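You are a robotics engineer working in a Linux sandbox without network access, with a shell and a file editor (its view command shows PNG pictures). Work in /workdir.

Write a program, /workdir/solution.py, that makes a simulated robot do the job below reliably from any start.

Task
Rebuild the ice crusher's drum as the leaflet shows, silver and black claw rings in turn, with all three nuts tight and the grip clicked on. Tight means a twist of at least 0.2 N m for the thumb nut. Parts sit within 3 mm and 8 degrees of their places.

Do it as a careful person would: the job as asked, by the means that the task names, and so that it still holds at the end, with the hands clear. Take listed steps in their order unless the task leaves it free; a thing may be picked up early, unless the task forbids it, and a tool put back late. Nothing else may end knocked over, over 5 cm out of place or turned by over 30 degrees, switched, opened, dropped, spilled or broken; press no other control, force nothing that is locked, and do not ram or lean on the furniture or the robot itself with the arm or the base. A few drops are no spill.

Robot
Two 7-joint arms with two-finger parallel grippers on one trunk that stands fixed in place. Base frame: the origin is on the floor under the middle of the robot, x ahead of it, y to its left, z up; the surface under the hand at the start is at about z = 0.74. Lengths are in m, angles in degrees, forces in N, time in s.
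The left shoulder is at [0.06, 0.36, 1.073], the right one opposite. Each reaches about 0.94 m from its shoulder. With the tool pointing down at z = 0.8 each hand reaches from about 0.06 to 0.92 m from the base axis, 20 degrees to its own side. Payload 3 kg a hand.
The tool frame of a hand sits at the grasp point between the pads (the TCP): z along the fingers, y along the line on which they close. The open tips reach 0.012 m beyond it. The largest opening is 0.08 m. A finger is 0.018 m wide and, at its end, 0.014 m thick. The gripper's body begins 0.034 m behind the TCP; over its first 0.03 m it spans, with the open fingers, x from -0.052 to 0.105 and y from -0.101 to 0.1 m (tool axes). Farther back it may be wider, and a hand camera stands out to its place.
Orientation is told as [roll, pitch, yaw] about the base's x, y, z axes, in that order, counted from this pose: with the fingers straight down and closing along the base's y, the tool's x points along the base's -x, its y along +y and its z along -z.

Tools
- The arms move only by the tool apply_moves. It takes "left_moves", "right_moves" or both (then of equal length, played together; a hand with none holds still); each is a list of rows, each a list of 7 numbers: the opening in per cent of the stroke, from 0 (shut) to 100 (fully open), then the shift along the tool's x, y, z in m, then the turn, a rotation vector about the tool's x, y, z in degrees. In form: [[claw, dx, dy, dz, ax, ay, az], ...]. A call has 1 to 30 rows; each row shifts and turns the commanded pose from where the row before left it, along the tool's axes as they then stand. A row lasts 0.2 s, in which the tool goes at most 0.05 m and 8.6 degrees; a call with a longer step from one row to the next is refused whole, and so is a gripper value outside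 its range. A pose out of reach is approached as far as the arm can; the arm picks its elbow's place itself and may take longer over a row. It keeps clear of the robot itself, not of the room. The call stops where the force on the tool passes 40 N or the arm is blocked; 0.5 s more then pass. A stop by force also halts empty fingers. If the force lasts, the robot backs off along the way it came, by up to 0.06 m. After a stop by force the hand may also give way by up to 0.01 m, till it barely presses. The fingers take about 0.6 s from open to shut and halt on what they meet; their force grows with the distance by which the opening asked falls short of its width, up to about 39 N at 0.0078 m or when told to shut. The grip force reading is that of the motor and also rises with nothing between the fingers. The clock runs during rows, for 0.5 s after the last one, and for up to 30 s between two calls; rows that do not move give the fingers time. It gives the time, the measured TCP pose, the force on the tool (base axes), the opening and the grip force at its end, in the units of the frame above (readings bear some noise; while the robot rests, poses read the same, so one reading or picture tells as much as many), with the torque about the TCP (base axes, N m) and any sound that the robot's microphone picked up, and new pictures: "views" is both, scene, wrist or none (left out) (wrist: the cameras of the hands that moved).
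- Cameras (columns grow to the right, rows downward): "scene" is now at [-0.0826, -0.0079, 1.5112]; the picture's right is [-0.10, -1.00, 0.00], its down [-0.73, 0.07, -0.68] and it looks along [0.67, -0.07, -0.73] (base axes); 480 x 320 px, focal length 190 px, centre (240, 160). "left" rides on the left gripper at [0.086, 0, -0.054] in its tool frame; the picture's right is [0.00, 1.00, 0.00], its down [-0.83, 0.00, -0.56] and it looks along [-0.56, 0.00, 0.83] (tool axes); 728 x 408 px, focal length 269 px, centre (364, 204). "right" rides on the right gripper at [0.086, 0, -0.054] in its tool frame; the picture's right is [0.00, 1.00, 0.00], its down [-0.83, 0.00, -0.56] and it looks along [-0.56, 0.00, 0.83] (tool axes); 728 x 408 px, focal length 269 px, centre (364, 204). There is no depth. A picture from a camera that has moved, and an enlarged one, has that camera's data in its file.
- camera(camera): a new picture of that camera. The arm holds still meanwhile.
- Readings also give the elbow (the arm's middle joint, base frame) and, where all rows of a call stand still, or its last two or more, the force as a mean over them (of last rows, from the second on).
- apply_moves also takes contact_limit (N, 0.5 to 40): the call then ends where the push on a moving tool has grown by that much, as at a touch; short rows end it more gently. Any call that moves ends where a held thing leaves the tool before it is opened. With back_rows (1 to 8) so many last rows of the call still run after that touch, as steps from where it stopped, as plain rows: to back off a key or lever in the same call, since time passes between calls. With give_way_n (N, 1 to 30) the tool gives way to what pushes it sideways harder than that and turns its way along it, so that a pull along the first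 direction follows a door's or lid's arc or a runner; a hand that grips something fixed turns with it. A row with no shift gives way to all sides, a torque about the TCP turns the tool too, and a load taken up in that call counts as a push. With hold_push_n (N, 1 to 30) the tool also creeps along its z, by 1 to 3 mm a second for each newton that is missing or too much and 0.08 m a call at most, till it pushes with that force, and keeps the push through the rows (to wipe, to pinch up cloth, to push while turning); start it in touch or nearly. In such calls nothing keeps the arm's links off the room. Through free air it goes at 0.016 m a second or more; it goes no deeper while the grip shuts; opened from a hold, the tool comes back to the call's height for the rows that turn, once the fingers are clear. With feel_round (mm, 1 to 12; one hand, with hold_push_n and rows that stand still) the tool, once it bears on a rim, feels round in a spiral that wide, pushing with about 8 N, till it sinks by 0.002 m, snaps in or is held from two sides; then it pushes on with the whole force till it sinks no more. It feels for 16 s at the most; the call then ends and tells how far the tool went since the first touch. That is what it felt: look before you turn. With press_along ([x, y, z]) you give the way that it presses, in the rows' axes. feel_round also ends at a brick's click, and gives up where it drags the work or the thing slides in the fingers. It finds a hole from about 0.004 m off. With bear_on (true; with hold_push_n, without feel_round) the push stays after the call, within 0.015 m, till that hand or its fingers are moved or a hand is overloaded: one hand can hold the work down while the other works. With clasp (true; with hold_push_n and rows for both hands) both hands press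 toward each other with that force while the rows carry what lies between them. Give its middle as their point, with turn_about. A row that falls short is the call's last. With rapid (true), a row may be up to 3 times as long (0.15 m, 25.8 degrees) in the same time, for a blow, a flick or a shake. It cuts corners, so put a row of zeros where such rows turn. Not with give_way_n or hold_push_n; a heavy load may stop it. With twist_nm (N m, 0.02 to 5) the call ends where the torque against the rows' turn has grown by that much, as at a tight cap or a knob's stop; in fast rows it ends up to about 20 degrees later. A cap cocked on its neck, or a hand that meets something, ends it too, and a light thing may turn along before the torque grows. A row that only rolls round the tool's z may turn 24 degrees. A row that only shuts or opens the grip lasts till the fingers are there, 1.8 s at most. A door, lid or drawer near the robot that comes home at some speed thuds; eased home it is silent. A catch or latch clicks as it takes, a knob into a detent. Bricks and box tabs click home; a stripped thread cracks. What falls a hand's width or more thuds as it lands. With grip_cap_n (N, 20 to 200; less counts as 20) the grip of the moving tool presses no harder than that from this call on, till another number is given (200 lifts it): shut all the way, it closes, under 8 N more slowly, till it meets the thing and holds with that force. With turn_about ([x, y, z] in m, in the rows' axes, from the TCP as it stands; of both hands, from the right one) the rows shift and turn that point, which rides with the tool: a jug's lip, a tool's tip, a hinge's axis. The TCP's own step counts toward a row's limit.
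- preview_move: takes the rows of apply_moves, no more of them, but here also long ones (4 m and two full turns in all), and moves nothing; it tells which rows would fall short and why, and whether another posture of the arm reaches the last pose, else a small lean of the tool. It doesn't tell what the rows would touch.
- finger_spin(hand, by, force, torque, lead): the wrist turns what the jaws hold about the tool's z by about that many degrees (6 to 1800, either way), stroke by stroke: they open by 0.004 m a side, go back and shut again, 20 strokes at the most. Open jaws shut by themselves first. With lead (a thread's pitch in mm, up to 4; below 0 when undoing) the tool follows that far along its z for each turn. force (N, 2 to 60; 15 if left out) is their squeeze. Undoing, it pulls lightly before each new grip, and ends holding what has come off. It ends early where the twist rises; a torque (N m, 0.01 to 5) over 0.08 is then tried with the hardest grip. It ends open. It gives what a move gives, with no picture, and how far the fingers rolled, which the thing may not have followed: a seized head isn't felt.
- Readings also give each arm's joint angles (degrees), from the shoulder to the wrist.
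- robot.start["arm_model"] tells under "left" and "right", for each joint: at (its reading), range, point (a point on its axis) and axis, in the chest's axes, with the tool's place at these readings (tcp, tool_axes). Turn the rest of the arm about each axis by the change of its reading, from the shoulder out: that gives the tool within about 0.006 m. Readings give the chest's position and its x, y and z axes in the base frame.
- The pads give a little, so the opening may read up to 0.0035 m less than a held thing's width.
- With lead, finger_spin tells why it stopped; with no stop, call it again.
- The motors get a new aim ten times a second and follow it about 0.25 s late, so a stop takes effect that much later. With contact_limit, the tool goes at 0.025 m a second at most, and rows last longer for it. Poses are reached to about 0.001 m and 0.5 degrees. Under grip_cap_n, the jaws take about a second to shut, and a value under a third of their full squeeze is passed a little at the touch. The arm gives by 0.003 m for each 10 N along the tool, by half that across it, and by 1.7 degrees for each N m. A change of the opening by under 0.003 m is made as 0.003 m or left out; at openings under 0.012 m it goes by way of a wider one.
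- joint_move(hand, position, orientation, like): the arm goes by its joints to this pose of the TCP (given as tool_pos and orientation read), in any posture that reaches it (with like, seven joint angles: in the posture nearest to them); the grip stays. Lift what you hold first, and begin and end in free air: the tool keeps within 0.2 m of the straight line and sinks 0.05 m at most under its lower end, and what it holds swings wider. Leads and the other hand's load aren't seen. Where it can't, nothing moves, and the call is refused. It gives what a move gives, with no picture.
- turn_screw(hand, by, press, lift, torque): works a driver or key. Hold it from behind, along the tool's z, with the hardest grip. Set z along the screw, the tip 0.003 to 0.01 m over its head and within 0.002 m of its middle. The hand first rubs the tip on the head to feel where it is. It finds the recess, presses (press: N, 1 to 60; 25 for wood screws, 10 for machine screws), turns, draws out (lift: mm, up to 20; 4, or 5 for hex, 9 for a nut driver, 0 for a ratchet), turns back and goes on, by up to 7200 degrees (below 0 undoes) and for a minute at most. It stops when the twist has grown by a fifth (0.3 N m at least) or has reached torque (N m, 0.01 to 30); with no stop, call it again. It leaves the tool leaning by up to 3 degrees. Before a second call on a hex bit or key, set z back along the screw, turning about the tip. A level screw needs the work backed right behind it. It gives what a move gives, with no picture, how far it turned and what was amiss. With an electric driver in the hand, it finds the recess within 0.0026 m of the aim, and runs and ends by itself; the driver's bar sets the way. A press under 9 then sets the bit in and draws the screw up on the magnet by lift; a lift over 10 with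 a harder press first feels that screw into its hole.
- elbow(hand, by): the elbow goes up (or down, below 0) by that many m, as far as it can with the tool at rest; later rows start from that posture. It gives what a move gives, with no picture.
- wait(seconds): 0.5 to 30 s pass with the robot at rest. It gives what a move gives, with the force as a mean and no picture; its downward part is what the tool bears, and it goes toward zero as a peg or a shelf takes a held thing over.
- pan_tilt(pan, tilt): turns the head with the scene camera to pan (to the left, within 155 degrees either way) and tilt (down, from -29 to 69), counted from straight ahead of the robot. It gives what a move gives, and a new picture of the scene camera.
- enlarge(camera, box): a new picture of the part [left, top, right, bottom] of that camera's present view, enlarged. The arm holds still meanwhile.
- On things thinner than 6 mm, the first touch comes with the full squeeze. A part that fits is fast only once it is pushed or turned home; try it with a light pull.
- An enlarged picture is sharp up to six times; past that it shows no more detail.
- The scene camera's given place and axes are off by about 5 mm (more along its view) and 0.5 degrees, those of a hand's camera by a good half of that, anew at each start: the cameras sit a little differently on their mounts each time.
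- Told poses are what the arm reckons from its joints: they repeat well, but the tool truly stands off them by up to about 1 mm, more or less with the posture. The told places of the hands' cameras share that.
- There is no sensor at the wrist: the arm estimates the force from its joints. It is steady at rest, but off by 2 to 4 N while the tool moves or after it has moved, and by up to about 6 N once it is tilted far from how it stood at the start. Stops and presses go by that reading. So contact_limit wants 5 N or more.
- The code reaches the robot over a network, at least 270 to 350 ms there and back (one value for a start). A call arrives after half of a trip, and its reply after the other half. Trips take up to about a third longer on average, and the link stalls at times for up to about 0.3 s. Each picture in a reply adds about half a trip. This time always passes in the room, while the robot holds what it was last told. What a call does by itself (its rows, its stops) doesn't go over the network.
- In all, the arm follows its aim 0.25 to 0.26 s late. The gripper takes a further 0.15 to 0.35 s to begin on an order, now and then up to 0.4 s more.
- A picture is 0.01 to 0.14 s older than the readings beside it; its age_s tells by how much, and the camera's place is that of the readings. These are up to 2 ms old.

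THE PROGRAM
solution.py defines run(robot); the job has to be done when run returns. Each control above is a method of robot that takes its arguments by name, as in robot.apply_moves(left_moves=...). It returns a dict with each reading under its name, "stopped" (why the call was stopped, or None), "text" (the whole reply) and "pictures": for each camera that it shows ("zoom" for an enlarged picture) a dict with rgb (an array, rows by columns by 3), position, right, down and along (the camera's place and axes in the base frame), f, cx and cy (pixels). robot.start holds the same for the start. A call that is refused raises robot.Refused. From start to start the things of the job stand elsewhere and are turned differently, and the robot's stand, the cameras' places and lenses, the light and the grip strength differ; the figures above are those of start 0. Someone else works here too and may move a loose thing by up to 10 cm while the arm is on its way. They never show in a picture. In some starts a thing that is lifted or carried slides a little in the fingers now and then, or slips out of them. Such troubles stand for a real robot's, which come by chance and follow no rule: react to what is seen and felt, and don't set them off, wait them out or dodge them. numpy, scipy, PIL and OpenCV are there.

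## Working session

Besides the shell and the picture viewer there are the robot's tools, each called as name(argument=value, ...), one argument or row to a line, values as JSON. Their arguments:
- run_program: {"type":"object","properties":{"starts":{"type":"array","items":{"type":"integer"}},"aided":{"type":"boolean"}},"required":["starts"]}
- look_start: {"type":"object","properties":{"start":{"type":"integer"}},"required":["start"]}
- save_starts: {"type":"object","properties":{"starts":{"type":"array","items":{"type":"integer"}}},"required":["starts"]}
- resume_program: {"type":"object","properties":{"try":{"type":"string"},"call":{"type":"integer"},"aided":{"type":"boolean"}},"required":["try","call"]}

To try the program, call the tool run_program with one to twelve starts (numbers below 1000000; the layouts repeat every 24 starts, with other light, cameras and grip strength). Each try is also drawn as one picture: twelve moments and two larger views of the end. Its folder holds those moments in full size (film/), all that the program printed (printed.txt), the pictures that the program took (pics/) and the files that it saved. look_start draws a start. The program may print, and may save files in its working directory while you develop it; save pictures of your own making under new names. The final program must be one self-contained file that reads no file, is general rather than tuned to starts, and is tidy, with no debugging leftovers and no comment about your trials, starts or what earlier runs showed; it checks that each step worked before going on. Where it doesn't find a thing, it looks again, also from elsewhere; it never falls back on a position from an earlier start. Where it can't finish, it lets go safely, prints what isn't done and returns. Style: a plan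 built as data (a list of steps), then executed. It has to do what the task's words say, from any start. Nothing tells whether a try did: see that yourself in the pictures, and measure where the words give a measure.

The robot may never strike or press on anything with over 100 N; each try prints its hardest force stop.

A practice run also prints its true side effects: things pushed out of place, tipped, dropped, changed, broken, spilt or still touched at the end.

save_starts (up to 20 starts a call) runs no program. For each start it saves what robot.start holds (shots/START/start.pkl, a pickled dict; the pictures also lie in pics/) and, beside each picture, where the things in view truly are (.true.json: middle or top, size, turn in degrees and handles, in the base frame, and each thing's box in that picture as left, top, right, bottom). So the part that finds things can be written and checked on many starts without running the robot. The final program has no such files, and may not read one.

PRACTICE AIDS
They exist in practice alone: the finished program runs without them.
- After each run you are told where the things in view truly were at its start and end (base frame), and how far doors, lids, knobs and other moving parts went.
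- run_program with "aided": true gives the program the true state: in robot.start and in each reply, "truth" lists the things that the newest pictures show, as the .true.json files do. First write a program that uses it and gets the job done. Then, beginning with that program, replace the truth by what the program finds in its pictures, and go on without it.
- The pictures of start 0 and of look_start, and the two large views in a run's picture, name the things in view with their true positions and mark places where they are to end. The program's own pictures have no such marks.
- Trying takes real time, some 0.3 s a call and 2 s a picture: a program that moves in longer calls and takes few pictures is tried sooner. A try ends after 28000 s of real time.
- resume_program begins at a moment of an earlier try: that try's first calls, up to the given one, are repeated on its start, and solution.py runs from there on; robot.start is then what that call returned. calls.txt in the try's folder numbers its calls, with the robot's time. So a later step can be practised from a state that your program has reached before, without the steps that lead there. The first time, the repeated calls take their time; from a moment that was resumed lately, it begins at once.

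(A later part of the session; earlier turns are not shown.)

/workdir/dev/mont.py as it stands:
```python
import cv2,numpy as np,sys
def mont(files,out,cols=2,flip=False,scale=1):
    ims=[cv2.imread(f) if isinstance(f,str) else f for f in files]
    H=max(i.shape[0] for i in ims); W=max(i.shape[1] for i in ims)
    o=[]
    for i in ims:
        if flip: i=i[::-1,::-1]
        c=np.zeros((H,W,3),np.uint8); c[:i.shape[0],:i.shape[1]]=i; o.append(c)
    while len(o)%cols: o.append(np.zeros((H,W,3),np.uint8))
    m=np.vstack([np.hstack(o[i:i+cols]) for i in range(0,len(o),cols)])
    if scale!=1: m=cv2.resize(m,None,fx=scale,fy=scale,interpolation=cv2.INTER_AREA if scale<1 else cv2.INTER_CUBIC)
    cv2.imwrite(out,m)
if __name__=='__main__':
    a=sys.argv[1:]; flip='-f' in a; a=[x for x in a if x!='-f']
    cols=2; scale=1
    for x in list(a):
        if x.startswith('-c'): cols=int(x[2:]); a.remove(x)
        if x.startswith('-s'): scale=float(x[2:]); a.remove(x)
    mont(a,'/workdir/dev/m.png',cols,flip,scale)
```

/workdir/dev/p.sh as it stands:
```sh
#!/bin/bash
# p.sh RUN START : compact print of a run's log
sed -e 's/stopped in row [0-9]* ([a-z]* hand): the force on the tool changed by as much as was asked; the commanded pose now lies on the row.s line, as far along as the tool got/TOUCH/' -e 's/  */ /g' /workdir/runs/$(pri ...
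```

```bash
cd /workdir && cat src/b_vision.py; cat dev/off.py
```

```text
# ---------------------------------------------------------------- pictures and edge fitting

def sample(image, pixels):
    flat = pixels.reshape(len(pixels), -1, 2).astype(np.float32)
    values = cv2.remap(image, flat, None, cv2.INTER_LINEAR, borderMode=cv2.BORDER_REPLICATE)
    return values.reshape(*pixels.shape[:-1], -1)


def edge_field(image, blur):
    """Cosine and sine of twice the edges' normal direction, of length 1 on a clear edge and 0 on none."""
    dx, dy = (cv2.Sobel(image, cv2.CV_32F, *order, scale=1 / 8) for order in ((1, 0), (0, 1)))
    power = cv2.GaussianBlur((dx * dx + dy * dy).sum(2), (0, 0), 1.0)
    field = np.dstack([(dx * dx - dy * dy).sum(2), 2 * (dx * dy).sum(2)]) / (power + 12)[..., None]
    return cv2.GaussianBlur(field, (0, 0), blur)


class View:
    """A picture with its camera's pose, and the known things (shape, pose) that may block it."""

    def __init__(self, picture, mount=np.eye(4), blocks=()):
        axes = np.stack([picture["right"], picture["down"], picture["along"]], 1)
        self.told = pose(Rotation.from_matrix(axes).as_matrix(), picture["position"])
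        self.camera = self.told @ mount
        self.f, self.centre = picture["f"], np.array([picture["cx"], picture["cy"]]) - 0.5
        self.rgb = np.ascontiguousarray(picture["rgb"])
        self.size = np.array(self.rgb.shape[1::-1])
        self.blocks = list(blocks)
        self.tones = np.sqrt(self.rgb.astype(np.float32) + 8) * 16
        self.blurred, self.grains = {}, {}

    @property
    def eye(self):
        return self.camera[:3, 3]

    @cached_property
    def colours(self):
        """log2 of red to green, blue to green, and green, counted from the colour of the blue mat."""
        rgb = self.rgb.astype(np.float32) + 2
        red, green, blue = rgb.transpose(2, 0, 1)
        bluish = rgb[(blue > 1.15 * red) & (blue > green) & (green > 1.05 * red) & (green > 50)]
        tones = np.log2(rgb / np.median(bluish if len(bluish) > 2000 else rgb.reshape(-1, 3), axis=0))
        return (tones[..., [0, 2, 1]] - tones[..., 1:2] * [1, 1, 0]).astype(np.float32)

    def project(self, points):
        local = put(inv(self.camera), points)
        return local[..., :2] / np.maximum(local[..., 2:], 1e-3) * self.f + self.centre

    def within(self, pixels, margin=3):
        return ((pixels >= margin) & (pixels < self.size - margin)).all(-1)

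    def blocked(self, points, blocks=()):
        hidden = np.zeros(len(points), bool)
        for shape, T in [*self.blocks, *blocks]:
            back = inv(T)
            hidden |= shape.hides(put(back, points), put(back, self.eye))
        return hidden

    def smooth(self, blur):
        if blur not in self.blurred:
            self.blurred[blur] = cv2.GaussianBlur(self.tones, (0, 0), blur)
        return self.blurred[blur]

    def grain(self, blur):
        if blur not in self.grains:
            self.grains[blur] = edge_field(self.smooth(0.7), blur)
        return self.grains[blur]


class Edges:
    """The edge points of a posed shape in one view, each with the picture's edges found across it."""

    def __init__(self, shape, T, view, reach, blocks=(), most=500):
        index = shape.outline(put(inv(T), view.eye))
        self.whole = max(len(index), 1)
        index = index[view.within(view.project(put(T, shape.points[index])))]
        stride = max(1.0, len(index) / most)
        index = index[np.arange(0, len(index) - 0.5, stride).astype(int)]
        index = index[~view.blocked(put(T, shape.points[index]), blocks)]
        points, tangents = put(T, shape.points[index]), shape.tangents[index] @ T[:3, :3].T
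        pixels = view.project(points)
        run = (view.project(points + tangents * 0.1 * MM) - pixels) / (0.1 * MM)
        self.scale = view.f / np.linalg.norm(put(T, shape.middle) - view.eye)
        keep = np.linalg.norm(run, axis=1) > 0.25 * self.scale
        self.view, self.index, self.points = view, index[keep], shape.points[index[keep]]
        self.seen = len(self.index) * stride / self.whole
        self.pixels, along = pixels[keep], unit(run[keep])
        self.normals = along[:, ::-1] * [1, -1]
        self.found = self._search(along, max(reach * self.scale, 2.0)) if keep.any() else np.zeros((0, 1))

    def _search(self, along, reach):
        step = max(0.5, reach / 20)
        across = np.arange(-np.ceil(reach / step) - 3, np.ceil(reach / step) + 3.5) * step
        lengthwise = np.array([-1.0, -0.5, 0.0, 0.5, 1.0]) * np.clip(0.5 * MM * self.scale, 1.0, 4.0)
        spots = (self.pixels[:, None, None] + self.normals[:, None, None] * across[None, :, None, None]
                 + along[:, None, None] * lengthwise[None, None, :, None])
        strips = sample(self.view.smooth(0.7 if step < 0.9 else 1.3), spots)
        lines = strips.mean(2)
        slope = np.linalg.norm(lines[:, 2:] - lines[:, :-2], axis=2) / (2 * step)
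        askew = np.linalg.norm(strips[:, 1:-1, 3:].mean(2) - strips[:, 1:-1, :2].mean(2), axis=2) / (1.5 * lengthwise[-1])
        a, b, c = slope[:, :-2], slope[:, 1:-1], slope[:, 2:]
        width = 2 * int(3 / step) + 1
        nearby = cv2.dilate(b, np.ones((1, width), np.uint8))
        peak = (b >= a) & (b > c) & (b > 1.6) & (b > 0.5 * nearby) & (b > 1.5 * askew[:, 1:-1])
        where = across[2:-2] + step * 0.5 * (a - c) / np.minimum(a - 2 * b + c, -1e-6)
        order = np.argsort(-np.where(peak, b, 0), axis=1)[:, :4]
        take = lambda values: np.take_along_axis(values, order, 1)
        self.strength = take(b)
        return np.where(take(peak), take(where), 1e4)

    def misses(self, T):
        """Distance (px) to the nearest edge found, its weight, and its derivative by the pose."""
        view, points = self.view, put(T, self.points)
        local = put(inv(view.camera), points)
        depth = np.maximum(local[:, 2:], 1e-3)
        moved = ((local[:, :2] / depth * view.f + view.centre - self.pixels) * self.normals).sum(1)
        misses = self.found - moved[:, None]
        rows, best = np.arange(len(points)), np.abs(misses).argmin(1)
        slope = np.c_[self.normals, -(self.normals * local[:, :2] / depth).sum(1)] * view.f / depth
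        slope = slope @ view.camera[:3, :3].T
        weight = np.clip(self.strength[rows, best] / 6.0, 0.2, 1.0) if len(rows) else np.zeros(0)
        return misses[rows, best], weight, np.c_[slope, np.cross(points - T[:3, 3], slope)]


def aligned(shape, T, views, ranges, blocks=(), step=1.0):
    """T shifted, by up to the ranges (mm) along the outer axes, to where the views show its edges best."""
    axes = [np.linspace(-r, r, 2 * int(np.ceil(r / step)) + 1) for r in ranges]
    shifts = np.stack(np.meshgrid(*axes), -1).reshape(-1, 3) * MM
    merit = -0.02 * ((shifts / (np.array(ranges) * MM + 1e-9)) ** 2).sum(1)
    for view in views:
        edges = Edges(shape, T, view, 0, blocks, 90)
        if len(edges.pixels):
            middle = put(T, shape.middle)
            moves = view.project(middle + shifts) - view.project(middle)
            field = sample(view.grain(max(0.5, round(step * MM * edges.scale) / 2)), edges.pixels[:, None] + moves)
            nx, ny = edges.normals.T[..., None]
            merit += (field[..., 0] * (nx * nx - ny * ny) + field[..., 1] * 2 * nx * ny).mean(0) / len(views)
    return shift(*shifts[merit.argmax()]) @ T


class Fit:
    """A shape's pose fitted to views.

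    score is the share of its shown edges that the pictures bear out, with the weakest direction counting half.
    """

    def __init__(self, shape, start, views, doubt, reaches=(3.0, 1.5, 0.7, 0.4), blocks=(), prior=None, most=500):
        self.shape, self.pose, self.views = shape, start.copy(), views
        prior = start if prior is None else prior
        pull = np.diag(1 / np.asarray(doubt) ** 2) if np.ndim(doubt) == 1 else np.linalg.inv(doubt)
        self.information = pull
        for reach in reaches:
            self.edges = [Edges(shape, self.pose, view, reach * MM, blocks, most) for view in views]
            for shrink in (1.0, 0.8, 0.6, 0.5, 0.4):
                matrix, push = pull.copy(), pull @ gap(prior, self.pose)
                for edges in self.edges:
                    miss, weight, slope = edges.misses(self.pose)
                    band = max(reach * MM * edges.scale * shrink, 1.2)
                    weight = weight * np.clip(1 - (miss / band) ** 2, 0, 1) ** 2 / (band * 0.6) ** 2
                    weight *= min(1.0, 150 / max(len(miss), 1))
                    matrix += slope.T @ (slope * weight[:, None])
                    push += slope.T @ (weight * miss)
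                self.pose = nudged(self.pose, np.linalg.solve(matrix, push))
                self.information = matrix
        hits = np.concatenate([np.abs(e.misses(self.pose)[0]) < max(1.0, 0.22 * MM * e.scale) for e in self.edges])
        across = (np.vstack([e.normals for e in self.edges]) @ ngon(1, 16)[:8].T) ** 4
        shares = across[hits].sum(0) / np.maximum(across.sum(0), 6)
        self.score = (shares.mean() + shares.min()) / 2
        self.seen = max(e.seen for e in self.edges)
import sys,glob
sys.path.insert(0,'/workdir/dev')
src=''.join(open(f'/workdir/{f}.py').read() for f in 'src/a_geom src/b_vision src/c_parts src/d_hand src/e_find src/f_grasp src/g_job dev/dbg dev/trace'.split())
open('/tmp/off_src.py','w').write(src); exec(compile(src,'/tmp/off_src.py','exec'))
from mont import mont
def JOB(run,tag,start='*'): return load_state(None,pickle.load(open(glob.glob(f'/workdir/runs/{run:03d}_start{start}/state_{tag}.pkl')[0],'rb')))
```

```bash
cd /workdir && for s in 0 2; do echo "=== $s"; dev/p.sh 20 $s 190 | grep -v -E "^ (base|inhand|check|inspect) 0\.[6-9]|^ spin|^ on post" | head -120; done
```

```text
=== 0
mount left [ 0.72 -0.63 2.78 0.02 0.04 -0.28] 0.67
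mount right [ 3.78 0.94 4.69 -0.09 -0.11 -0.14] 0.84
survey 54s [708.29 -35.94 765.88 0.12 0.09 -90.19] nut:47 comb:37 comb:33 nut:30 ringS:25 comb:25 comb:22 top :19 nut:14 bush:13 ring:12 cran:10 ringS:10 ring:7 comb:6 comb:3 grip:3 ring:0 r
88s silver ring 1: left at [770.72 154.27 770.96] spin -51 [0.07 0.16] in part [ 0. 0. 18.5] lean 0 open 38 crowd 0.0
119s comb 1: right at [ 560.1 -249.9 767.7] spin 24 [-0.08 -0.05] in part [ 0. 27. 15.] lean 0 open 28 crowd 0.0
147s black ring 2: left at [668.76 153.95 770.45] spin -42 [ 0.04 -0.01] in part [ 0. 0. 18.5] lean 0 open 38 crowd 0.0
 inspect 0.04 [663.66 149.39 752.04 -3.93 3.21 45.67] shade -0.07
black ring 2: the ring is not where it was seen
 check 0.28 [-0.04 0.22 53.55 -0.95 -0.15 -0.85]
survey 204s [707.45 -36.05 765.85 0. 0. -90.04] nut:53 comb:33 cran:28 top :19 nut:18 ring:18 comb:17 comb:15 bush:7 comb:7 ring:7 comb:6 ringS:5 grip:5 nut:0 ringS:-3 ring:-4
237s black ring 2: left at [529.45 166.53 770.51] spin -76 [0.07 0.06] in part [ 0. 0. 18.5] lean 0 open 38 crowd 0.0
 ! l 249s [529.7 166.5 819.8] F [-1.3 -0.7 -1.1] w 0.0 stopped in row 3 (left hand): the held thing left the tool; the commanded pose is now the measured one
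black ring 2: the ring has left the fingers
 check 0.27 [-0.03 0.07 53.41 -0.81 -0.26 -1.13]
survey 301s [707.88 -36.16 765.83 0. 0. -90.03] comb:40 top :35 nut:32 nut:32 comb:22 comb:22 comb:19 nut:10 ringS:9 ring:8 cran:7 grip:3 comb:1 ring:1 ring:0 bush:-24
334s black ring 2: left at [530.79 166.34 769.32] spin -74 [0.05 0.03] in part [ 0. 0. 18.5] lean 0 open 38 crowd 0.0
365s comb 2: right at [ 751.41 -272.4 765.55] spin 4 [-0.09 0.14] in part [ 0. -22. 14.] lean 0 open 28 crowd 0.0
395s silver ring 3: left at [815.39 288.57 770.62] spin 92 [0.14 0.81] in part [ 0. 0. 18.5] lean 0 open 38 crowd 0.0
432s comb 3: right at [ 645.83 -270.21 766.07] spin -2 [-0.29 -0.13] in part [ 0. -22. 14.] lean 0 open 28 crowd 0.0
460s black ring 4: left at [704.53 112.17 770.4 ] spin -45 [0.13 0.05] in part [ 0. 0. 18.5] lean 0 open 38 crowd 0.0
492s comb 4: right at [ 693.73 -317.92 766.69] spin 10 [-2.41 14.74] in part [ -0. -24.07 14.73] lean 15 open 28 crowd 0.0
 ! r 518s [686.7 -84.7 885.9] F [ 2. -1.3 0.4] w 16.4 TOUCH
 push 10 {} [686.7 -84.7 885.9] -> [687. -84.3 885.8] [ 2.2 -2.7 8.5] 
 ! r 522s [687.1 -84.2 885.5] F [ 1.5 0.1 -0.9] w 16.4 TOUCH
 push 8 {'twist_nm': 0.4} [687.1 -84.2 885.5] -> [686.1 -82.5 858.7] [-0.8 5.8 1.7] 
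silver ring 5: no ring for it is to be seen
 check 0.26 [ 0.19 -0.27 4.87 0.02 -0.2 0.39]
survey 592s [707.47 -36.11 765.67 0. 0. -90.04] nut:46 nut:28 comb:24 top :20 nut:17 cran:12 comb:8 ringS:5 bush:4 grip:3 ring:-2
625s silver ring 5: left at [561.73 309. 769.12] spin 75 [11.82 -5.46] in part [-2. 3.46 18.43] lean 30 open 38 crowd 1.0
 ! short l 634s [561.8 309.9 771.5 -4.4 -11.6 76.1] goal [561.35 309.94 768.64 -4.26 -11.54 76.11] [ 6.2 27.1 -2.5 135.2 -40.4 14.7 118.6] 
 ! short l 635s [562. 309.9 771.3 -4.1 -11.4 76. ] goal [561.35 309.94 768.64 -4.26 -11.54 76.11] [ 7.3 27.2 -3.3 135.2 -38.1 14.7 116.7] 
 ! l 641s [563.4 289. 963.6] F [-1. -0.6 -0.7] w 0.0 heard: thud stopped in row 5 (left hand): the held thing left the tool; the commanded pose is now the measured one
silver ring 5: the left hand was stopped on its way: stopped in row 5 (left hand): the held thing left the tool; the commanded pose is now the measured one
 check 0.23 [-0.06 0.12 7.88 0.15 -0.19 0.31]
survey 696s [707.49 -36.29 765.74 0. 0. -90.01] nut:51 cran:28 ringS:22 nut:22 comb:17 top :16 comb:11 grip:6 bush:3 nut:3 ring:-4
730s silver ring 5: left at [560.57 302.43 771.74] spin 75 [-0.2 -0.18] in part [ 0. 0. 19.5] lean 0 open 38 crowd 0.2
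767s comb 5: right at [ 538.59 -372.61 766.04] spin -83 [ 0.11 -0.02] in part [ 0. 0. 14.] lean 0 open 80 crowd 0.0
802s black ring 6: left at [692.88 296.22 771.9 ] spin 77 [ 0.05 -0.06] in part [ 0. 0. 19.5] lean 0 open 38 crowd 0.6
839s comb 6: right at [ 746.36 -359.2 768.62] spin -30 [ 7.62 12.99] in part [ 0. -19.54 16.18] lean 15 open 23 crowd 2.7
864s top plate: right at [ 732.64 -208.23 766.18] spin -0 [ 0.09 -0.01] in part [ 47. -30. 14.5] lean 0 open 30 crowd 0.5
891s bush: right at [477.06 -77.91 755.5 ] spin 164 [ 4.18 14.27] in part [ 2.38 0.64 -2.68] lean 165 open 35 crowd 1.9
 ! l 965s [708.4 -36.5 878.8] F [-2.2 -0.4 0.4] w 27.3 TOUCH
 ! l 976s [709.1 -36.1 885.6] F [-2.1 -0.3 2.2] w 16.4 TOUCH
 ! l 978s [708.8 -36.5 885.5] F [-1.2 -0.5 3.1] w 16.4 TOUCH
 ! l 981s [710.3 -36.7 885.5] F [-2.1 0.4 6.1] w 16.4 stopped in row 10 (left hand): the force on the tool passed its limit at 45 N (the readings are from after the stop); the commanded pose
989s first rod nut: right at [ 453.5 -272.74 753.3 ] spin 61 [0.17 0.04] in part [ 0. 0. 14.] lean 0 open 39 crowd 0.0
 ! r 1014s [736.7 -85.3 884.4] F [ 1.8 -0.6 1. ] w 25.4 TOUCH
 push 10 {} [736.7 -85.3 884.4] -> [737. -84.1 880.4] [ 0.6 1.6 10.9] 
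 ! r 1018s [737. -84.1 880.4] F [ 2.1 -0.4 2.4] w 25.4 TOUCH
1205s second rod nut: right at [ 601.51 -149.99 767. ] spin 68 [-0.06 0.18] in part [ 0. 0. 14.] lean 0 open 39 crowd 0.0
 ! r 1232s [676.4 -85.5 883.5] F [2.3 0.6 0.8] w 26.0 TOUCH
 push 10 {} [676.4 -85.5 883.5] -> [676.4 -84.5 880.1] [-1.3 0.3 10.1] 
 ! r 1235s [676.4 -84.5 880. ] F [ 1.9 -0.7 0.9] w 26.0 TOUCH
1426s crank: left at [621.47 72.64 765.98] spin -71 [-0.06 0.05] in part [ 0.85 3.19 12. ] lean 90 open 34 crowd 0.0
 ! l 1435s [622. 72.3 768.2] F [-1.5 -0.7 1.3] w 34.1 TOUCH
 ! l 1436s [622.4 72.6 768.2] F [-1.4 -0.5 1. ] w 34.4 TOUCH
crank: the fingers did not get hold of the part
 check 0.14 [ 0.33 0.11 6.39 -0.06 0.34 1.18]
survey 1493s [707.09 -36.75 765.75 0. 0. -90.77] nut:15 cran:9 grip:0
1526s crank: left at [628.39 57.38 766.62] spin -71 [2.98 4.17] in part [-1.29 -4.83 12. ] lean 90 open 34 crowd 0.0
1530s crank: left at [627.77 56.81 770.42] spin -71 [-1.86 5.15] in part [-1.94 7.24 29. ] lean 90 open 34 crowd 0.0
 ! l 1550s [606.1 164.2 770.2] F [-2.5 -1.4 -0.9] w 20.8 TOUCH
1558s crank: right at [542.27 17.95 765.82] spin -30 [-0.16 -0.05] in part [ 0. 0. 14.] lean 0 open 36 crowd 0.0
 check 0.52 [ 0.48 -0.72 0.92 -0.48 -0.03 0.03]
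1586s thumb nut: right at [ 456.74 -121.2 754.27] spin 70 [0.02 0.11] in part [ 0. 0. 14.] lean 0 open 39 crowd 0.0
 ! r 1608s [706.9 -39.4 916.9] F [1.6 0.7 0.4] w 26.0 TOUCH
 push 10 {} [706.9 -39.4 916.9] -> [707.2 -37.7 912.1] [3.3 4.1 4.1] 
 ! r 1611s [707.2 -37.7 912.1] F [2.8 1.8 1.9] w 26.0 TOUCH
1815s grip: left at [588.02 165.06 767.81] spin 0 [-2.49 -0.05] in part [-1.29 4.83 12. ] lean 90 open 34 crowd 0.0
1819s grip: left at [603.53 164.59 769.63] spin -0 [ 5.4 -15.43] in part [-3.62 6.27 27.06] lean 105 open 34 crowd 0.0
 ! l 1847s [602.9 162.6 772.1] F [-1.7 -1.1 0.6] w 33.8 TOUCH
 ! l 1848s [603. 162.5 772.1] F [-1.9 -1.1 -0.3] w 33.8 TOUCH
grip: the fingers did not get hold of the part
 base 0.56 [707.94 -36.98 766.21 0.25 -0.13 -90.25]
 check 0.12 [-0.15 -0.11 0.83 0.34 -0.77 0.51]
survey 1899s [707.67 -36.83 766.22 0. 0. -90.25] grip:2
1933s grip: left at [589.2 164.24 767.25] spin -0 [5.51 0.76] in part [ 1.29 -4.83 12. ] lean 90 open 29 crowd 0.0
1937s grip: left at [603.8 164.46 769.07] spin -0 [ 6.33 -15.54] in part [-0. -7.24 27.06] lean 105 open 34 crowd 0.0
1957s grip: left at [588.83 165.01 765.42] spin 0 [ 0.19 -0.4 ] in part [-0.85 -3.19 12. ] lean 90 open 34 crowd 0.0
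 ! r 2020s [709.8 43.7 919.3] F [0.6 0.2 2.8] w 20.5 TOUCH
 ! r 2030s [710.3 42.7 937.3] F [0.8 2.8 2. ] w 0.0 TOUCH
 ! r 2033s [710.4 42.8 936. ] F [3.2 1.6 2.4] w 0.0 heard: snap TOUCH
The drum is rebuilt.
=== 2
mount left [-2.47 1.64 5.79 0.05 0.03 -0.25] 0.82
mount right [-1.48 1.42 3.14 -0. 0.08 -0.09] 0.78
survey 55s [708.54 64.41 764.69 0.16 0.02 -90.09] nut:36 top :35 bush:33 ringS:32 comb:31 ringS:31 comb:29 ring:27 ring:26 comb:23 ring:22 ringS:21 nut:21 comb:18 cran:17 comb:10 comb:9 grip
88s silver ring 1: left at [770.11 254.64 770.68] spin -52 [0.01 0.05] in part [ 0. 0. 18.5] lean 0 open 38 crowd 0.0
 inspect 0.11 [769.85 259.59 752.88 -0.03 -0.08 40.14] shade -0.17
silver ring 1: the ring is not where it was seen
 check 0.29 [-0.26 0.16 12.59 -0.34 -0.42 1.14]
survey 142s [708.64 64.35 764.35 0.14 -0.07 -89.97] bush:55 top :36 nut:34 ringS:33 ring:28 ring:28 ringS:25 comb:24 ring:23 comb:22 nut:20 comb:19 ringS:13 cran:12 comb:8 comb:7 nut:7 grip:
176s silver ring 1: left at [745.48 302.65 770.44] spin -52 [-0.01 0.06] in part [ 0. 0. 18.5] lean 0 open 38 crowd 0.0
209s comb 1: right at [607.62 -88.34 767.98] spin -5 [0.03 0.09] in part [ 0. 27. 15.] lean 0 open 28 crowd 0.0
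239s black ring 2: left at [668.21 254.39 770.08] spin -42 [ 0.11 -0.01] in part [ 0. 0. 18.5] lean 0 open 38 crowd 0.0
268s comb 2: right at [ 666. -169.47 763.72] spin 99 [-0.09 -0.27] in part [ 0. -22. 15.] lean 0 open 28 crowd 0.0
303s silver ring 3: left at [548.11 379.24 770.13] spin 65 [-0.01 0.01] in part [ 0. 0. 18.5] lean 0 open 38 crowd 0.0
336s comb 3: right at [ 752.6 -243.13 764.06] spin -3 [ 0.01 -0.09] in part [ 0. -22. 15.] lean 0 open 28 crowd 0.0
366s black ring 4: left at [549.31 271.47 769.71] spin -52 [ 0.03 -0.18] in part [ 0. 0. 18.5] lean 0 open 38 crowd 0.0
396s comb 4: right at [ 753.06 -173.91 764.87] spin 4 [-0.01 -0.1 ] in part [ 0. -22. 16.5] lean 0 open 28 crowd 0.0
 ! short r 418s [682.6 17.4 875. -0.7 -0. -2.2] goal [681.67 16.08 871.74 -0.63 0.15 -2.28] [32.2 44.8 -1.2 80.8 0.3 54.8 33.4] 
428s silver ring 5: left at [793.44 393.07 769.63] spin 90 [ 0.15 -0.03] in part [ 0. 0. 18.5] lean 0 open 38 crowd 0.0
465s comb 5: right at [ 535.37 -151.81 772.42] spin 30 [-8.54 -5.88] in part [ -0. -29.81 13.76] lean 15 open 28 crowd 1.1
 base 0.42 [708.77 62.1 764.1 0.28 -0.19 -90.23]
501s black ring 6: left at [668.09 354.48 770. ] spin 86 [-0.08 -0.09] in part [ 0. 0. 18.5] lean 0 open 38 crowd 0.0
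538s comb 6: right at [ 708.7 -222.17 767.31] spin -9 [ 4.47 29.58] in part [ -0. -26.75 15.23] lean 30 open 28 crowd 0.8
 ! short r 547s [ 730.6 -225.4 802.2 0.2 30.4 -8.9] goal [ 728.11 -225.12 802.38 0.33 30.1 -8.6 ] [ 7.6 90.9 10.4 5.9 -0.8 112.2 19. ] right hand out of reach, approached as far as the arm c
 ! short r 548s [ 729.4 -224.1 798.5 0.2 30.4 -8.9] goal [ 708.31 -221.89 767.77 0.33 30.1 -8.6 ] [ 7.8 91.5 10.4 5.4 -0.8 112.1 19. ] right hand out of reach, approached as far as the arm c
 ! short r 549s [ 729. -224. 796.1 0. 30.8 -8.4] goal [ 708.31 -221.89 767.77 0.33 30.1 -8.6 ] [ 7.7 90.8 10.3 7. -0.9 111.7 18.6] right hand out of reach, approached as far as the arm can: 
comb 6: the fingers did not get hold of the part
 ! short r 553s [ 746.9 -228.7 838.6 0.3 29.9 -8.8] goal [ 762.66 -230.68 862.92 0.33 30.05 -8.65] [ 5.1 77. 10.6 26.2 -0.7 105.5 19. ] right hand out of reach, approached as far as the arm 
 check 0.35 [ 0.39 -0.53 2.84 0.04 -0.93 0.27]
survey 604s [707.98 64.27 765.14 0. 0. -89.98] bush:59 top :44 comb:19 cran:18 nut:15 nut:15 grip:9 nut:0
604s comb 6: right at [ 709.24 -222.34 767.16] spin -9 [ 4.76 29.57] in part [ -0. -26.75 15.23] lean 30 open 28 crowd 0.0
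 base 0.54 [708.37 62.61 765.36 -0.21 0. -90. ]
 check 0.59 [-0.12 -0.94 1.77 1.78 -0.14 0.2 ]
667s top plate: right at [ 794.2 -108.41 764.77] spin -0 [-0.04 -0.03] in part [47. 30. 14.5] lean 0 open 30 crowd 0.5
 ! r 697s [737.2 16.5 884.4] F [ 3.4 1.5 -1.1] w 19.8 TOUCH
 push 10 {} [737.2 16.5 884.4] -> [737.6 17.1 865.8] [3.6 2.4 0. ] 
704s bush: right at [ 595.46 -241.23 772.63] spin 75 [ 0.31 -0.3 ] in part [ 0. 0. 11.5] lean 0 open 40 crowd 0.0
 ! r 727s [707.3 60.9 887.3] F [ 0.9 3.6 -1.7] w 26.6 TOUCH
 push 10 {} [707.3 60.9 887.3] -> [707.2 60.7 878.5] [-1.5 1.4 10. ] 
 ! r 731s [707. 61. 872.6] F [0.3 0.7 0. ] w 26.6 TOUCH
 ! r 741s [707.6 63.3 885.8] F [ 0.6 -1.1 0.8] w 15.7 TOUCH
 ! r 744s [707.5 63.4 885.7] F [0.8 0.2 1.3] w 15.7 TOUCH
 ! r 747s [708.7 64. 885.4] F [ 0.5 -1.1 5. ] w 15.7 stopped in row 10 (right hand): the force on the tool passed its limit at 44 N (the readings are from after the stop); the commanded pose
748s first rod nut: right at [ 480.3 -104.63 752.19] spin 72 [0.13 0.08] in part [ 0. 0. 14.] lean 0 open 39 crowd 0.0
 ! r 771s [737.4 14. 879.3] F [ 5.1 1.1 -1.5] w 25.6 TOUCH
956s second rod nut: right at [452.55 -13.37 752.54] spin 73 [-0.17 0.16] in part [ 0. 0. 14.] lean 0 open 39 crowd 0.0
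 base 0.57 [706.94 61.84 766.09 -0.17 -0.03 -90.29]
 ! r 978s [675.9 12.7 884. ] F [ 0.5 0.5 -0.6] w 25.9 TOUCH
 push 10 {} [675.9 12.7 884. ] -> [676.4 13.1 883.8] [-1.1 0.1 10. ] 
 ! r 981s [676.8 13.2 883.1] F [-0.4 0.2 -1.1] w 25.9 TOUCH
 push 8 {'twist_nm': 0.4} [676.8 13.2 883.1] -> [677.5 14.2 879.3] [-1.2 -1.2 7.1] 
 ! r 987s [677.5 14.2 879.3] F [ 1.4 -0.6 -1.4] w 25.9 TOUCH
1202s crank: left at [726.97 170.28 767.26] spin 176 [-26.77 -26.31] in part [-4.59 4.59 32.75] lean 60 open 29 crowd 15.2
 ! l 1217s [721.1 172.1 776.2] F [-1.3 -1.5 -0.2] w 28.5 TOUCH
 ! l 1218s [720.9 172.1 776.2] F [-1.2 -2. 0. ] w 28.5 TOUCH
crank: the fingers did not get hold of the part
 check 0.16 [-0.28 -0.24 2.35 0.17 0.17 -0.04]
survey 1284s [707.59 64.12 766. 0. 0. -89.9 ] cran:18 grip:9 nut:-1
1318s crank: left at [726.52 169.54 767.23] spin 174 [-22.59 -26.52] in part [ 0. 6.5 32.75] lean 60 open 29 crowd 20.4
 ! l 1334s [722.3 171.3 774.4] F [-0.4 -2.4 0.5] w 28.5 stopped in row 5 (left hand): the force on the tool passed its limit at 40 N (the readings are from after the stop); the commanded pos
 ! l 1336s [722.6 171.5 774.4] F [-0.5 -2.6 0.8] w 28.5 TOUCH
crank: the fingers did not get hold of the part
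 check 0.17 [-0.27 -0.03 4.69 0.04 -0.58 -1.25]
survey 1396s [708.18 63.79 765.02 0. 0. -90. ] cran:25 nut:5 grip:3
1430s crank: left at [727.2 170.78 765.26] spin 174 [-28.6 -25.13] in part [-4.59 4.59 32.75] lean 60 open 29 crowd 20.1
 ! l 1445s [721.7 173.9 777.2] F [-2.1 -1.8 1.8] w 28.5 TOUCH
 ! l 1446s [722.1 174.5 777.2] F [-1.8 -1.8 2.1] w 28.5 TOUCH
crank: the fingers did not get hold of the part
 check 0.14 [-0.11 0.11 5.47 0.09 -0.44 -0.27]
survey 1517s [708.32 63.83 765.28 0. 0. -90.12] cran:13 grip:9 nut:-13
1550s crank: left at [726.73 170.03 768.05] spin 175 [-25.34 -26.46] in part [ 0. 6.5 32.75] lean 60 open 29 crowd 16.0
 ! l 1565s [721.6 171.4 775.6] F [-1.6 -2. 2.3] w 28.5 stopped in row 4 (left hand): the force on the tool passed its limit at 40 N (the readings are from after the stop); the commanded pose
 ! l 1567s [722.6 171.8 775.6] F [-0.4 -2.1 0.8] w 28.5 TOUCH
crank: the fingers did not get hold of the part
 check 0.16 [-0.33 -0.09 3.34 0.26 -0.26 0.27]
survey 1637s [708.3 63.79 765.58 0. 0. -90.09] cran:26 grip:10 nut:-1
1671s crank: left at [726.63 169.53 768.01] spin 174 [-22.17 -26.43] in part [ 0. 6.5 32.75] lean 60 open 29 crowd 25.4
 ! l 1689s [723.2 171.8 774.3] F [-0.9 -2. 0.4] w 28.5 stopped in row 6 (left hand): the force on the tool passed its limit at 40 N (the readings are from after the stop); the commanded pose
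 ! l 1690s [723.1 171.6 774.3] F [-1.8 -2.9 0. ] w 28.5 TOUCH
crank: the fingers did not get hold of the part
 check 0.15 [-0.05 0.16 5.52 -0.11 -0.26 -0.35]
survey 1762s [708.28 63.73 765.51 0. 0. -90.1 ] cran:28 nut:0 grip:0
1795s crank: left at [730.8 171.23 767.07] spin -11 [-32.33 6.15] in part [-1.94 7.24 29. ] lean 90 open 29 crowd 21.6
 ! l 1808s [731. 177.9 778.3] F [-0.7 -1.3 1.4] w 28.5 TOUCH
 ! l 1809s [730.6 177.4 778.3] F [-1.1 -1. 1.2] w 28.5 TOUCH
crank: the fingers did not get hold of the part
Stopped: the crank could not be put in place. Not done: crank, thumb nut, grip.
```

```bash
cd /workdir && for s in 3 5; do echo "=== $s"; dev/p.sh 20 $s 170 | grep -v -E "^ (base|inhand|check|inspect) 0\.[5-9]|^ spin|^ on post|^ check 0.[12]" | head -90; done
```

```text
=== 3
mount left [ 0.6 -3.04 -1.78 0.05 0.07 0.13] 0.77
mount right [ 0.45 -1.51 -7.64 -0.09 -0.13 -0.12] 0.76
survey 58s [709.01 15.6 764.49 -0.09 0.07 -89.95] bush:36 nut:33 ringS:32 ring:32 top :30 ring:28 comb:27 nut:26 comb:26 ringS:24 cran:23 ring:21 nut:19 comb:18 comb:17 r
92s silver ring 1: left at [763.97 170.7 770.73] spin 43 [0. 0.13] in part [ 0. 0. 19.5] lean 0 open 38 crowd 0.2
 ! l 106s [763.3 168.1 955.1] F [-0.4 0.2 0.6] w 0.0 heard: thud stopped in row 5 (left hand): the held thing left the tool; the commanded pose is now the measured one
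silver ring 1: the left hand was stopped on its way: stopped in row 5 (left hand): the held thing left the tool; the commanded pose is now the measured one
survey 158s [708.82 15.52 764.43 -0.12 0.19 -89.82] ringS:38 top :35 comb:34 nut:29 ring:28 comb:27 bush:25 ring:25 nut:25 comb:25 nut:24 cran:23 comb:18 ringS:18 ring:16
191s silver ring 1: left at [763.58 169.95 768.82] spin -17 [0.03 0.02] in part [ 0. 0. 18.5] lean 0 open 38 crowd 0.0
224s comb 1: right at [ 566.28 -258.64 767.13] spin -21 [ 0.48 -0.22] in part [ 0. 27. 15.] lean 0 open 28 crowd 0.0
 ! r 236s [ 567.2 -259.1 816.6] F [-0.5 0.3 -0.1] w 0.0 stopped in row 3 (right hand): the held thing left the tool; the commanded pose is now the measured one
comb 1: the comb has left the fingers
survey 289s [708.55 14.72 765.77 0. 0. -90.16] top :41 bush:27 ringS:27 comb:27 ring:26 ring:25 cran:25 ring:22 ringS:17 comb:16 comb:16 nut:16 nut:14 comb:13 comb:9 comb
289s comb 1: right at [ 571.83 -258.25 767.22] spin -18 [0.37 0.03] in part [ 0. 27. 15.] lean 0 open 28 crowd 0.0
350s black ring 2: left at [661.74 251.91 769.42] spin -28 [0.13 0.04] in part [ 0. 0. 18.5] lean 0 open 38 crowd 0.0
380s comb 2: right at [ 753.73 -291.99 763.78] spin -3 [ 0.04 -0.29] in part [ 0. -22. 15.] lean 0 open 28 crowd 0.0
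 ! r 403s [686.9 -32.5 884.1] F [-1. 0. -1.9] w 16.6 TOUCH
 push 10 {} [686.9 -32.5 884.1] -> [686.8 -32. 863.2] [-7.4 -1.1 5.3] 
 ! short r 407s [687. -32.2 866.7 0.7 0.4 -1.1] goal [686.8 -32. 870.59 1.2 -0.3 -0.6 ] [20.7 41.8 8.3 88.1 -6.1 50.5 31.9] 
415s silver ring 3: left at [818.09 309.06 769.34] spin -18 [0.22 0.88] in part [ 0. 0. 18.5] lean 0 open 38 crowd 0.0
447s comb 3: right at [ 757.03 -201.79 765.42] spin 14 [ 0.3 -0.19] in part [ 0. -22. 14.] lean 0 open 28 crowd 0.0
 ! r 473s [685.8 -32.6 883.7] F [-1.6 1. -1.7] w 16.6 TOUCH
 push 10 {} [685.8 -32.6 883.7] -> [685.4 -31.7 882.7] [-7.3 -1.6 9.2] 
 ! short r 478s [ 685.2 -32.2 863.4 0.4 0.7 -178.4] goal [ 685.4 -31.7 869.98 0.3 0.8 -178.5 ] [ 11.1 43.5 20.5 88.6 -19. 50.9 -143.1] 
487s black ring 4: left at [554.65 229.59 769.65] spin -48 [ 0.25 -0.13] in part [ 0. 0. 18.5] lean 0 open 38 crowd 0.0
520s comb 4: left at [460.35 -2.66 753.62] spin -41 [ 0.04 -0.03] in part [ 0. -22. 15.] lean 0 open 23 crowd 1.4
548s silver ring 5: left at [508.43 333.4 767.16] spin 44 [ 1.81 -20.66] in part [ 0. 0. 18.5] lean 0 open 38 crowd 0.0
 ! l 566s [535.5 276.1 956.4] F [-1.8 -0.4 -0.5] w 0.0 heard: thud stopped in row 7 (left hand): the held thing left the tool; the commanded pose is now the measured one
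silver ring 5: the left hand was stopped on its way: stopped in row 7 (left hand): the held thing left the tool; the commanded pose is now the measured one
survey 620s [708.65 15.26 765.25 0. 0. -89.75] nut:35 top :35 ringS:35 bush:31 nut:29 comb:25 cran:21 ring:19 nut:13 grip:6 comb:-5
654s silver ring 5: left at [533.1 291.18 770.1 ] spin -23 [ 0.1 -0.03] in part [ 0. 0. 18.5] lean 0 open 38 crowd 0.0
685s comb 5: right at [ 670.83 -249.89 768.09] spin 20 [-0.09 -0.17] in part [ 0. 27. 16.5] lean 0 open 28 crowd 1.3
718s black ring 6: left at [646.48 344.97 770.44] spin -66 [13.79 6.11] in part [-0. -2.07 19.23] lean 15 open 38 crowd 1.4
750s comb 6: right at [ 485.55 -325.73 756.96] spin -33 [ 5.6 -5.44] in part [ 0. -22. 16.5] lean 0 open 23 crowd 1.5
 base 0.39 [709.37 14.61 765.92 -0.15 -0.12 -90.06]
 ! r 774s [687.6 -31.9 886.9] F [-1.4 0.7 -1.5] w 16.6 TOUCH
 push 10 {} [687.6 -31.9 886.9] -> [687. -31.5 886.1] [-7.6 -1. 9.2] 
 ! short r 778s [687.1 -31.6 863.9 0.3 0.7 0.7] goal [687. -31.5 871.03 0.3 0.6 0.7 ] [23.1 42.2 5.5 87.4 -4. 51.1 29. ] 
782s top plate: right at [ 794.09 -156.63 764.76] spin -0 [0.09 0.09] in part [47. 30. 14.5] lean 0 open 30 crowd 0.5
 ! r 806s [741.3 -32. 882.7] F [-1. 1.6 -3.2] w 20.0 TOUCH
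 push 10 {} [741.3 -32. 882.7] -> [741.2 -31.4 862.8] [-6.8 -2.2 9.7] 
815s bush: right at [ 529.34 -156.63 770.56] spin 1 [-0.01 -0.08] in part [ 0. 0. 11.5] lean 0 open 40 crowd 0.0
 ! r 838s [709.9 16.2 877.8] F [-1.8 2.5 -0.9] w 27.1 TOUCH
 ! r 849s [709.6 14.9 887.7] F [-0.5 0.1 -0.5] w 16.1 TOUCH
 ! r 852s [710.2 14.6 885.1] F [-0.4 0.7 1.2] w 16.3 TOUCH
 ! r 855s [711.4 15.2 885.1] F [-1.3 0.7 5.5] w 16.6 stopped in row 10 (right hand): the force on the tool passed its limit at 42 N (the readings are from after the stop)
856s first rod nut: right at [548.5 -97.76 765.59] spin 59 [0.18 0.12] in part [ 0. 0. 14.] lean 0 open 39 crowd 0.0
 ! r 879s [739.8 -33. 883.1] F [-2.3 1.7 -1.8] w 25.5 TOUCH
 push 10 {} [739.8 -33. 883.1] -> [738.9 -31.6 879. ] [-5. 0.7 6.3] 
 ! r 883s [738.9 -31.6 879. ] F [-0.2 1.5 -0.6] w 25.5 TOUCH
1071s second rod nut: right at [462.02 -94.21 753.06] spin 74 [0.28 0.06] in part [ 0. 0. 14.] lean 0 open 39 crowd 0.0
 ! r 1093s [679.8 -34.6 883.3] F [-0.4 0.8 -1. ] w 25.5 TOUCH
 push 10 {} [679.8 -34.6 883.3] -> [680.3 -33.9 883.4] [-1.1 1.2 10. ] 
 ! r 1097s [680.1 -33.9 883.3] F [-1.1 1.1 -0.3] w 25.5 TOUCH
 push 8 {'twist_nm': 0.4} [680.1 -33.9 883.3] -> [680.3 -33.5 883.3] [-1. 2.7 6.5] 
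 ! r 1102s [680.4 -33.7 883.3] F [ 0. 0. -2.2] w 25.5 TOUCH
 ! r 1109s [678.9 -32.2 879.2] F [-0.7 1.5 -0.1] w 25.5 the right tool went since the first touch: [-0.0011, 0.0015, -0.0042] stopped in row 8 (right hand): it sank and b
 push 10 {'feel_round': 2} [680.4 -33.7 883.3] -> [678.9 -32.2 879.2] [-0.7 1.5 -0.1] the right tool went since the first touch: [-0.0011, 0.0015, -0.0042] stopped in row
 ! r 1110s [678.9 -32.2 879.2] F [-0.7 1.5 -0.4] w 25.5 TOUCH
second rod nut: the force on the tool changed by as much as was asked; the commanded pose is now the measured one
crank: there is no way to take the grip
survey 1503s [709.05 16.06 765.13 0. 0. -90.21] nut:31 cran:21 grip:-7
crank: there is no way to take the grip
survey 1582s [708.79 15.74 765.21 0. 0. -90.23] cran:18 nut:18 grip:5
crank: there is no way to take the grip
survey 1664s [708.87 16.01 765.31 0. 0. -90.3 ] nut:30 cran:19 grip:0
crank: there is no way to take the grip
survey 1746s [709.08 15.99 765.38 0. 0. -90.3 ] nut:25 cran:23
1780s crank: left at [621.95 128.73 765.29] spin 158 [ 0.48 -0.16] in part [ 0. 0. 14.] lean 0 open 36 crowd 0.0
1816s thumb nut: right at [ 460.05 -148.4 752.88] spin 72 [0.04 0.12] in part [ 0. 0. 14.] lean 0 open 39 crowd 0.0
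 ! r 1836s [710.6 13.5 916. ] F [-1.1 0.4 -1.4] w 26.2 TOUCH
 push 10 {} [710.6 13.5 916. ] -> [711. 14. 916.1] [-4.1 -1.1 9.5] 
 ! r 1840s [711.2 14.4 915.2] F [-1.9 0.6 -0.5] w 26.2 TOUCH
 push 8 {'twist_nm': 0.4} [711.2 14.4 915.2] -> [711.1 14.3 915.1] [-0.3 1.5 6.8] 
 ! r 1846s [711.1 14.2 915.1] F [-0.3 1.3 -1.5] w 26.2 TOUCH
 ! r 1853s [708.9 15.4 910.1] F [-1.7 1.9 0.2] w 26.2 the right tool went since the first touch: [-0.0013, 0.0011, -0.0048] stopped in row 8 (right hand): it sank and bea
 push 10 {'feel_round': 2} [711.1 14.2 915.1] -> [708.9 15.4 910.1] [-1.7 1.9 0.2] the right tool went since the first touch: [-0.0013, 0.0011, -0.0048] stopped in row 8 
 ! short r 1854s [708.9 15.4 910.1 0.2 0.4 74.9] goal [708.9 15.4 905.66 0.2 0.4 74.9 ] [ 23.7 47.2 9.3 71.7 -7.9 62.1 -41.1] 
grip: no grip for it is to be seen
survey 2105s [709.67 16.13 765.3 0. 0. -90.4 ] grip:-3
grip: there is no way to take the grip
survey 2187s [709.56 16.02 765.13 0. 0. -90.37] grip:3
grip: there is no way to take the grip
survey 2275s [709.43 16.24 764.99 0. 0. -90.4 ] grip:0
grip: there is no way to take the grip
survey 2354s [709.79 15.94 765.42 0. 0. -90.39] 
grip: no grip for it is to be seen
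survey 2434s [709.42 15.97 765.04 0. 0. -90.38] grip:2
grip: there is no way to take the grip
Stopped: the grip could not be put in place. Not done: grip.
=== 5
mount left [-0.07 -0.36 0.66 -0.09 -0.07 -0.25] 0.65
mount right [-4.17 -2.73 -0.06 -0.21 0.06 -0. ] 0.76
survey 56s [708.28 66.5 766.4 0.17 0.19 -89.77] top :36 bush:35 comb:32 ringS:25 comb:25 ringS:24 comb:21 comb:20 ring:20 ring:19 ring:18 comb:18 ringS:17 nut:16 nut:10 c
89s silver ring 1: left at [770.85 255.64 770.76] spin 9 [-0.04 0.03] in part [ 0. 0. 18.5] lean 0 open 38 crowd 0.0
121s comb 1: right at [ 590.24 -166.93 767.61] spin 3 [ 0.03 -0.03] in part [ 0. 27. 15.] lean 0 open 28 crowd 0.0
 ! r 143s [736.1 19.8 884.6] F [0.6 0.4 1.1] w 16.4 TOUCH
 push 10 {} [736.1 19.8 884.6] -> [736.1 19.1 884.1] [-2.8 -3.1 9.7] 
 ! short r 148s [735.9 19.1 837.5 -0.8 0.3 -1.6] goal [736.1 19.1 841.77 -0.8 0.3 -1.6 ] [27.9 59.6 2.5 59.8 -3. 61.4 32.2] 
158s black ring 2: left at [578.9 237.36 769.17] spin -31 [ 0.01 -0.19] in part [ 0. 0. 18.5] lean 0 open 38 crowd 0.0
 inspect 0.02 [577.21 237.62 750.61 -1.39 -0.22 58.98] shade -0.07
black ring 2: the ring is not where it was seen
survey 217s [708.43 65.9 765.4 0. 0. -89.92] top :46 nut:40 comb:28 comb:24 bush:23 comb:19 ringS:16 comb:16 ring:15 grip:14 comb:13 ring:12 nut:10 cran:9 ring:9 ringS:3 
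250s black ring 2: left at [623.43 183.68 769.26] spin -90 [0.11 0.04] in part [ 0. 0. 18.5] lean 0 open 38 crowd 0.0
280s comb 2: right at [ 751.43 -170.12 766.7 ] spin 4 [-0.16 -0.06] in part [ 0. -22. 14.] lean 0 open 28 crowd 0.0
 ! r 302s [686.9 19.7 884.8] F [ 0.2 -1.1 1.3] w 16.4 TOUCH
 push 10 {} [686.9 19.7 884.8] -> [687. 19.4 884.4] [-2.6 -4.7 9.4] 
 ! r 306s [686.8 19.4 884.2] F [-0.1 -2.6 1.9] w 16.4 TOUCH
 ! r 308s [687. 17.9 882.4] F [-1. -0.4 1.3] w 16.4 stopped in row 6 (right hand): the torque grew by the amount asked; the commanded pose is now the measured one
 push 8 {'twist_nm': 0.4} [686.8 19.4 884.2] -> [687. 17.9 882.4] [-1. -0.4 1.3] stopped in row 6 (right hand): the torque grew by the amount asked; the commanded pose is
 ! r 309s [687. 18.3 881. ] F [-1.1 1.3 -0.5] w 16.4 TOUCH
 ! r 313s [686.7 17.9 867.6] F [2.1 1.9 0.7] w 16.4 the right tool went since the first touch: [0.0, -0.0002, -0.0117] stopped in row 8 (right hand): it sank and bears ag
 push 10 {'feel_round': 2} [687. 18.3 881. ] -> [686.7 17.9 867.6] [2.1 1.9 0.7] the right tool went since the first touch: [0.0, -0.0002, -0.0117] stopped in row 8 (righ
322s silver ring 3: left at [770.47 355.62 771.63] spin -25 [-0.13 0.04] in part [ 0. 0. 19.5] lean 0 open 38 crowd 0.2
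352s comb 3: right at [ 751.24 -239.26 766.61] spin -3 [ 0.09 -0.12] in part [ 0. -22. 14.] lean 0 open 28 crowd 0.0
 ! r 374s [687.1 19.3 883.7] F [-0.9 0.3 2.1] w 16.4 TOUCH
 push 10 {} [687.1 19.3 883.7] -> [687.1 19.2 883.5] [-3.2 -3.1 9.1] 
 ! short r 378s [686.5 18.6 868.5 0.2 0.2 1.9] goal [687.1 19.2 871.3 0. 0.3 2.2] [31.1 46. 0.1 79.7 0.2 54.4 29.1] 
386s black ring 4: left at [668.87 255.48 769.06] spin -42 [ 0.08 -0.17] in part [ 0. 0. 18.5] lean 0 open 38 crowd 0.0
415s comb 4: right at [ 554.68 -234.79 766.04] spin -34 [ 0.09 -0.11] in part [ 0. -22. 14.] lean 0 open 28 crowd 0.0
 ! r 442s [689.6 18.8 883. ] F [-0.5 2.4 0.3] w 15.6 TOUCH
 push 10 {} [689.6 18.8 883. ] -> [689.5 18.7 868. ] [-3.2 -1.3 1.5] 
456s silver ring 5: left at [505.69 395.76 765.88] spin 51 [ 1.02 -13.91] in part [ 0. 0. 18.5] lean 0 open 38 crowd 0.0
494s comb 5: right at [ 677.6 -254.43 766.77] spin -92 [-14.93 0.57] in part [-2.07 0. 14.73] lean 15 open 80 crowd 0.3
 ! r 534s [709.2 25.3 884.1] F [-2. -0.8 2.7] w 74.5 TOUCH
 push 10 {} [709.2 25.3 884.1] -> [709. 24.8 883.3] [-5. -4.8 10.2] 
 ! r 538s [708.8 25.3 883.8] F [ 0.6 -0.5 2.1] w 74.5 TOUCH
 ! r 541s [708.8 23.9 883.5] F [-1. 0. 1.9] w 74.5 stopped in row 5 (right hand): the torque grew by the amount asked; the commanded pose is now the measured one
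 push 8 {'twist_nm': 0.4} [708.8 25.3 883.8] -> [708.8 23.9 883.5] [-1. 0. 1.9] stopped in row 5 (right hand): the torque grew by the amount asked; the commanded pose is 
 ! r 542s [708.8 23.8 883.4] F [-2. 0.9 1.6] w 74.5 TOUCH
 ! r 549s [709.2 24.4 836.2] F [-0.1 2.6 2. ] w 74.5 the right tool went since the first touch: [0.0002, 0.0004, -0.0471] stopped in row 8 (right hand): it sank and bears
 push 10 {'feel_round': 2} [708.8 23.8 883.4] -> [709.2 24.4 836.2] [-0.1 2.6 2. ] the right tool went since the first touch: [0.0002, 0.0004, -0.0471] stopped in row 8 (
561s black ring 6: left at [668.6 355.55 768.89] spin 86 [-0.03 -0.05] in part [ 0. 0. 18.5] lean 0 open 38 crowd 0.0
602s comb 6: right at [501.71 -55.22 752.26] spin -168 [0.11 0.13] in part [ 0. 0. 12.] lean 0 open 80 crowd 9.5
 ! r 613s [503.1 -54.6 764.5] F [0. 0.9 1.2] w 80.0 TOUCH
 ! r 614s [503. -54.8 764.6] F [-0.7 1.4 1.2] w 80.0 TOUCH
comb 6: the fingers did not get hold of the part
survey 683s [709.22 66.17 765.36 0. 0. -89.62] top :40 bush:31 nut:23 cran:17 grip:10 comb:3 nut:1 nut:-19
683s comb 6: right at [499.69 -55.86 753.98] spin -168 [ 3.2 -14.58] in part [-1.81 0. 13.76] lean 15 open 80 crowd 7.5
 ! r 727s [498.8 -55.4 762.2] F [0.1 0.8 1.8] w 80.0 TOUCH
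 ! r 728s [498.7 -55.3 762.2] F [-2. 0.2 2.9] w 80.0 TOUCH
comb 6: the fingers did not get hold of the part
survey 798s [709.29 66.2 765.19 0. 0. -89.62] bush:43 top :35 nut:14 comb:13 cran:12 nut:9 grip:5 nut:3
798s comb 6: right at [501.85 -55.3 751.95] spin -168 [ 0.24 -0.13] in part [ 0. 0. 12.] lean 0 open 80 crowd 9.2
 ! r 843s [503.5 -54.1 764.6] F [-2.1 1.5 -0.2] w 80.0 TOUCH
 ! r 844s [503.2 -54.4 764.5] F [-2.1 1. 1.5] w 80.0 TOUCH
comb 6: the fingers did not get hold of the part
survey 920s [709.12 65.98 765.36 0. 0. -89.66] top :37 nut:37 bush:27 cran:27 comb:14 grip:12 nut:4 nut:-14
920s comb 6: right at [501.86 -55.33 751.88] spin -168 [0.02 0.04] in part [ 0. 0. 12.] lean 0 open 80 crowd 10.3
 ! r 963s [503.3 -55.1 764.6] F [0.7 1. 0.4] w 80.0 TOUCH
 ! r 964s [503.3 -55.1 764.5] F [-0.8 1.2 1.9] w 80.0 TOUCH
comb 6: the fingers did not get hold of the part
 check 0.31 [-0.81 -0.22 0.24 -0.27 1.1 -0.2 ]
survey 1040s [708.93 65.95 765.65 0. 0. -89.61] top :39 bush:24 nut:20 cran:16 nut:8 grip:7 comb:5 nut:-18
1040s comb 6: right at [499.69 -55.77 754.17] spin -168 [ 3.15 -14.51] in part [-1.81 0. 13.76] lean 15 open 80 crowd 5.1
 ! r 1084s [499.3 -56.5 762.5] F [-3.6 0.5 2.9] w 80.0 TOUCH
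 ! r 1085s [499.2 -56.4 762.7] F [-0.9 1.8 -0.3] w 80.0 TOUCH
comb 6: the fingers did not get hold of the part
survey 1165s [708.98 66. 765.41 0. 0. -89.58] top :36 bush:35 cran:14 nut:13 comb:13 nut:6 grip:3 nut:-1
1198s comb 6: right at [495. -22.06 753.63] spin 102 [-43.85 -9.27] in part [ 0. 33.72 13.72] lean 45 open 23 crowd 13.8
 ! r 1215s [492.9 -10. 766.8] F [ 0. 0. -0.3] w 23.0 TOUCH
 ! r 1217s [493.1 -10.1 767. ] F [-0.3 -0.6 1.3] w 23.0 TOUCH
comb 6: the fingers did not get hold of the part
Stopped: the comb 6 could not be put in place. Not done: comb 6, top plate, bush, first rod nut, second rod nut, crank, thumb nut, grip.
```

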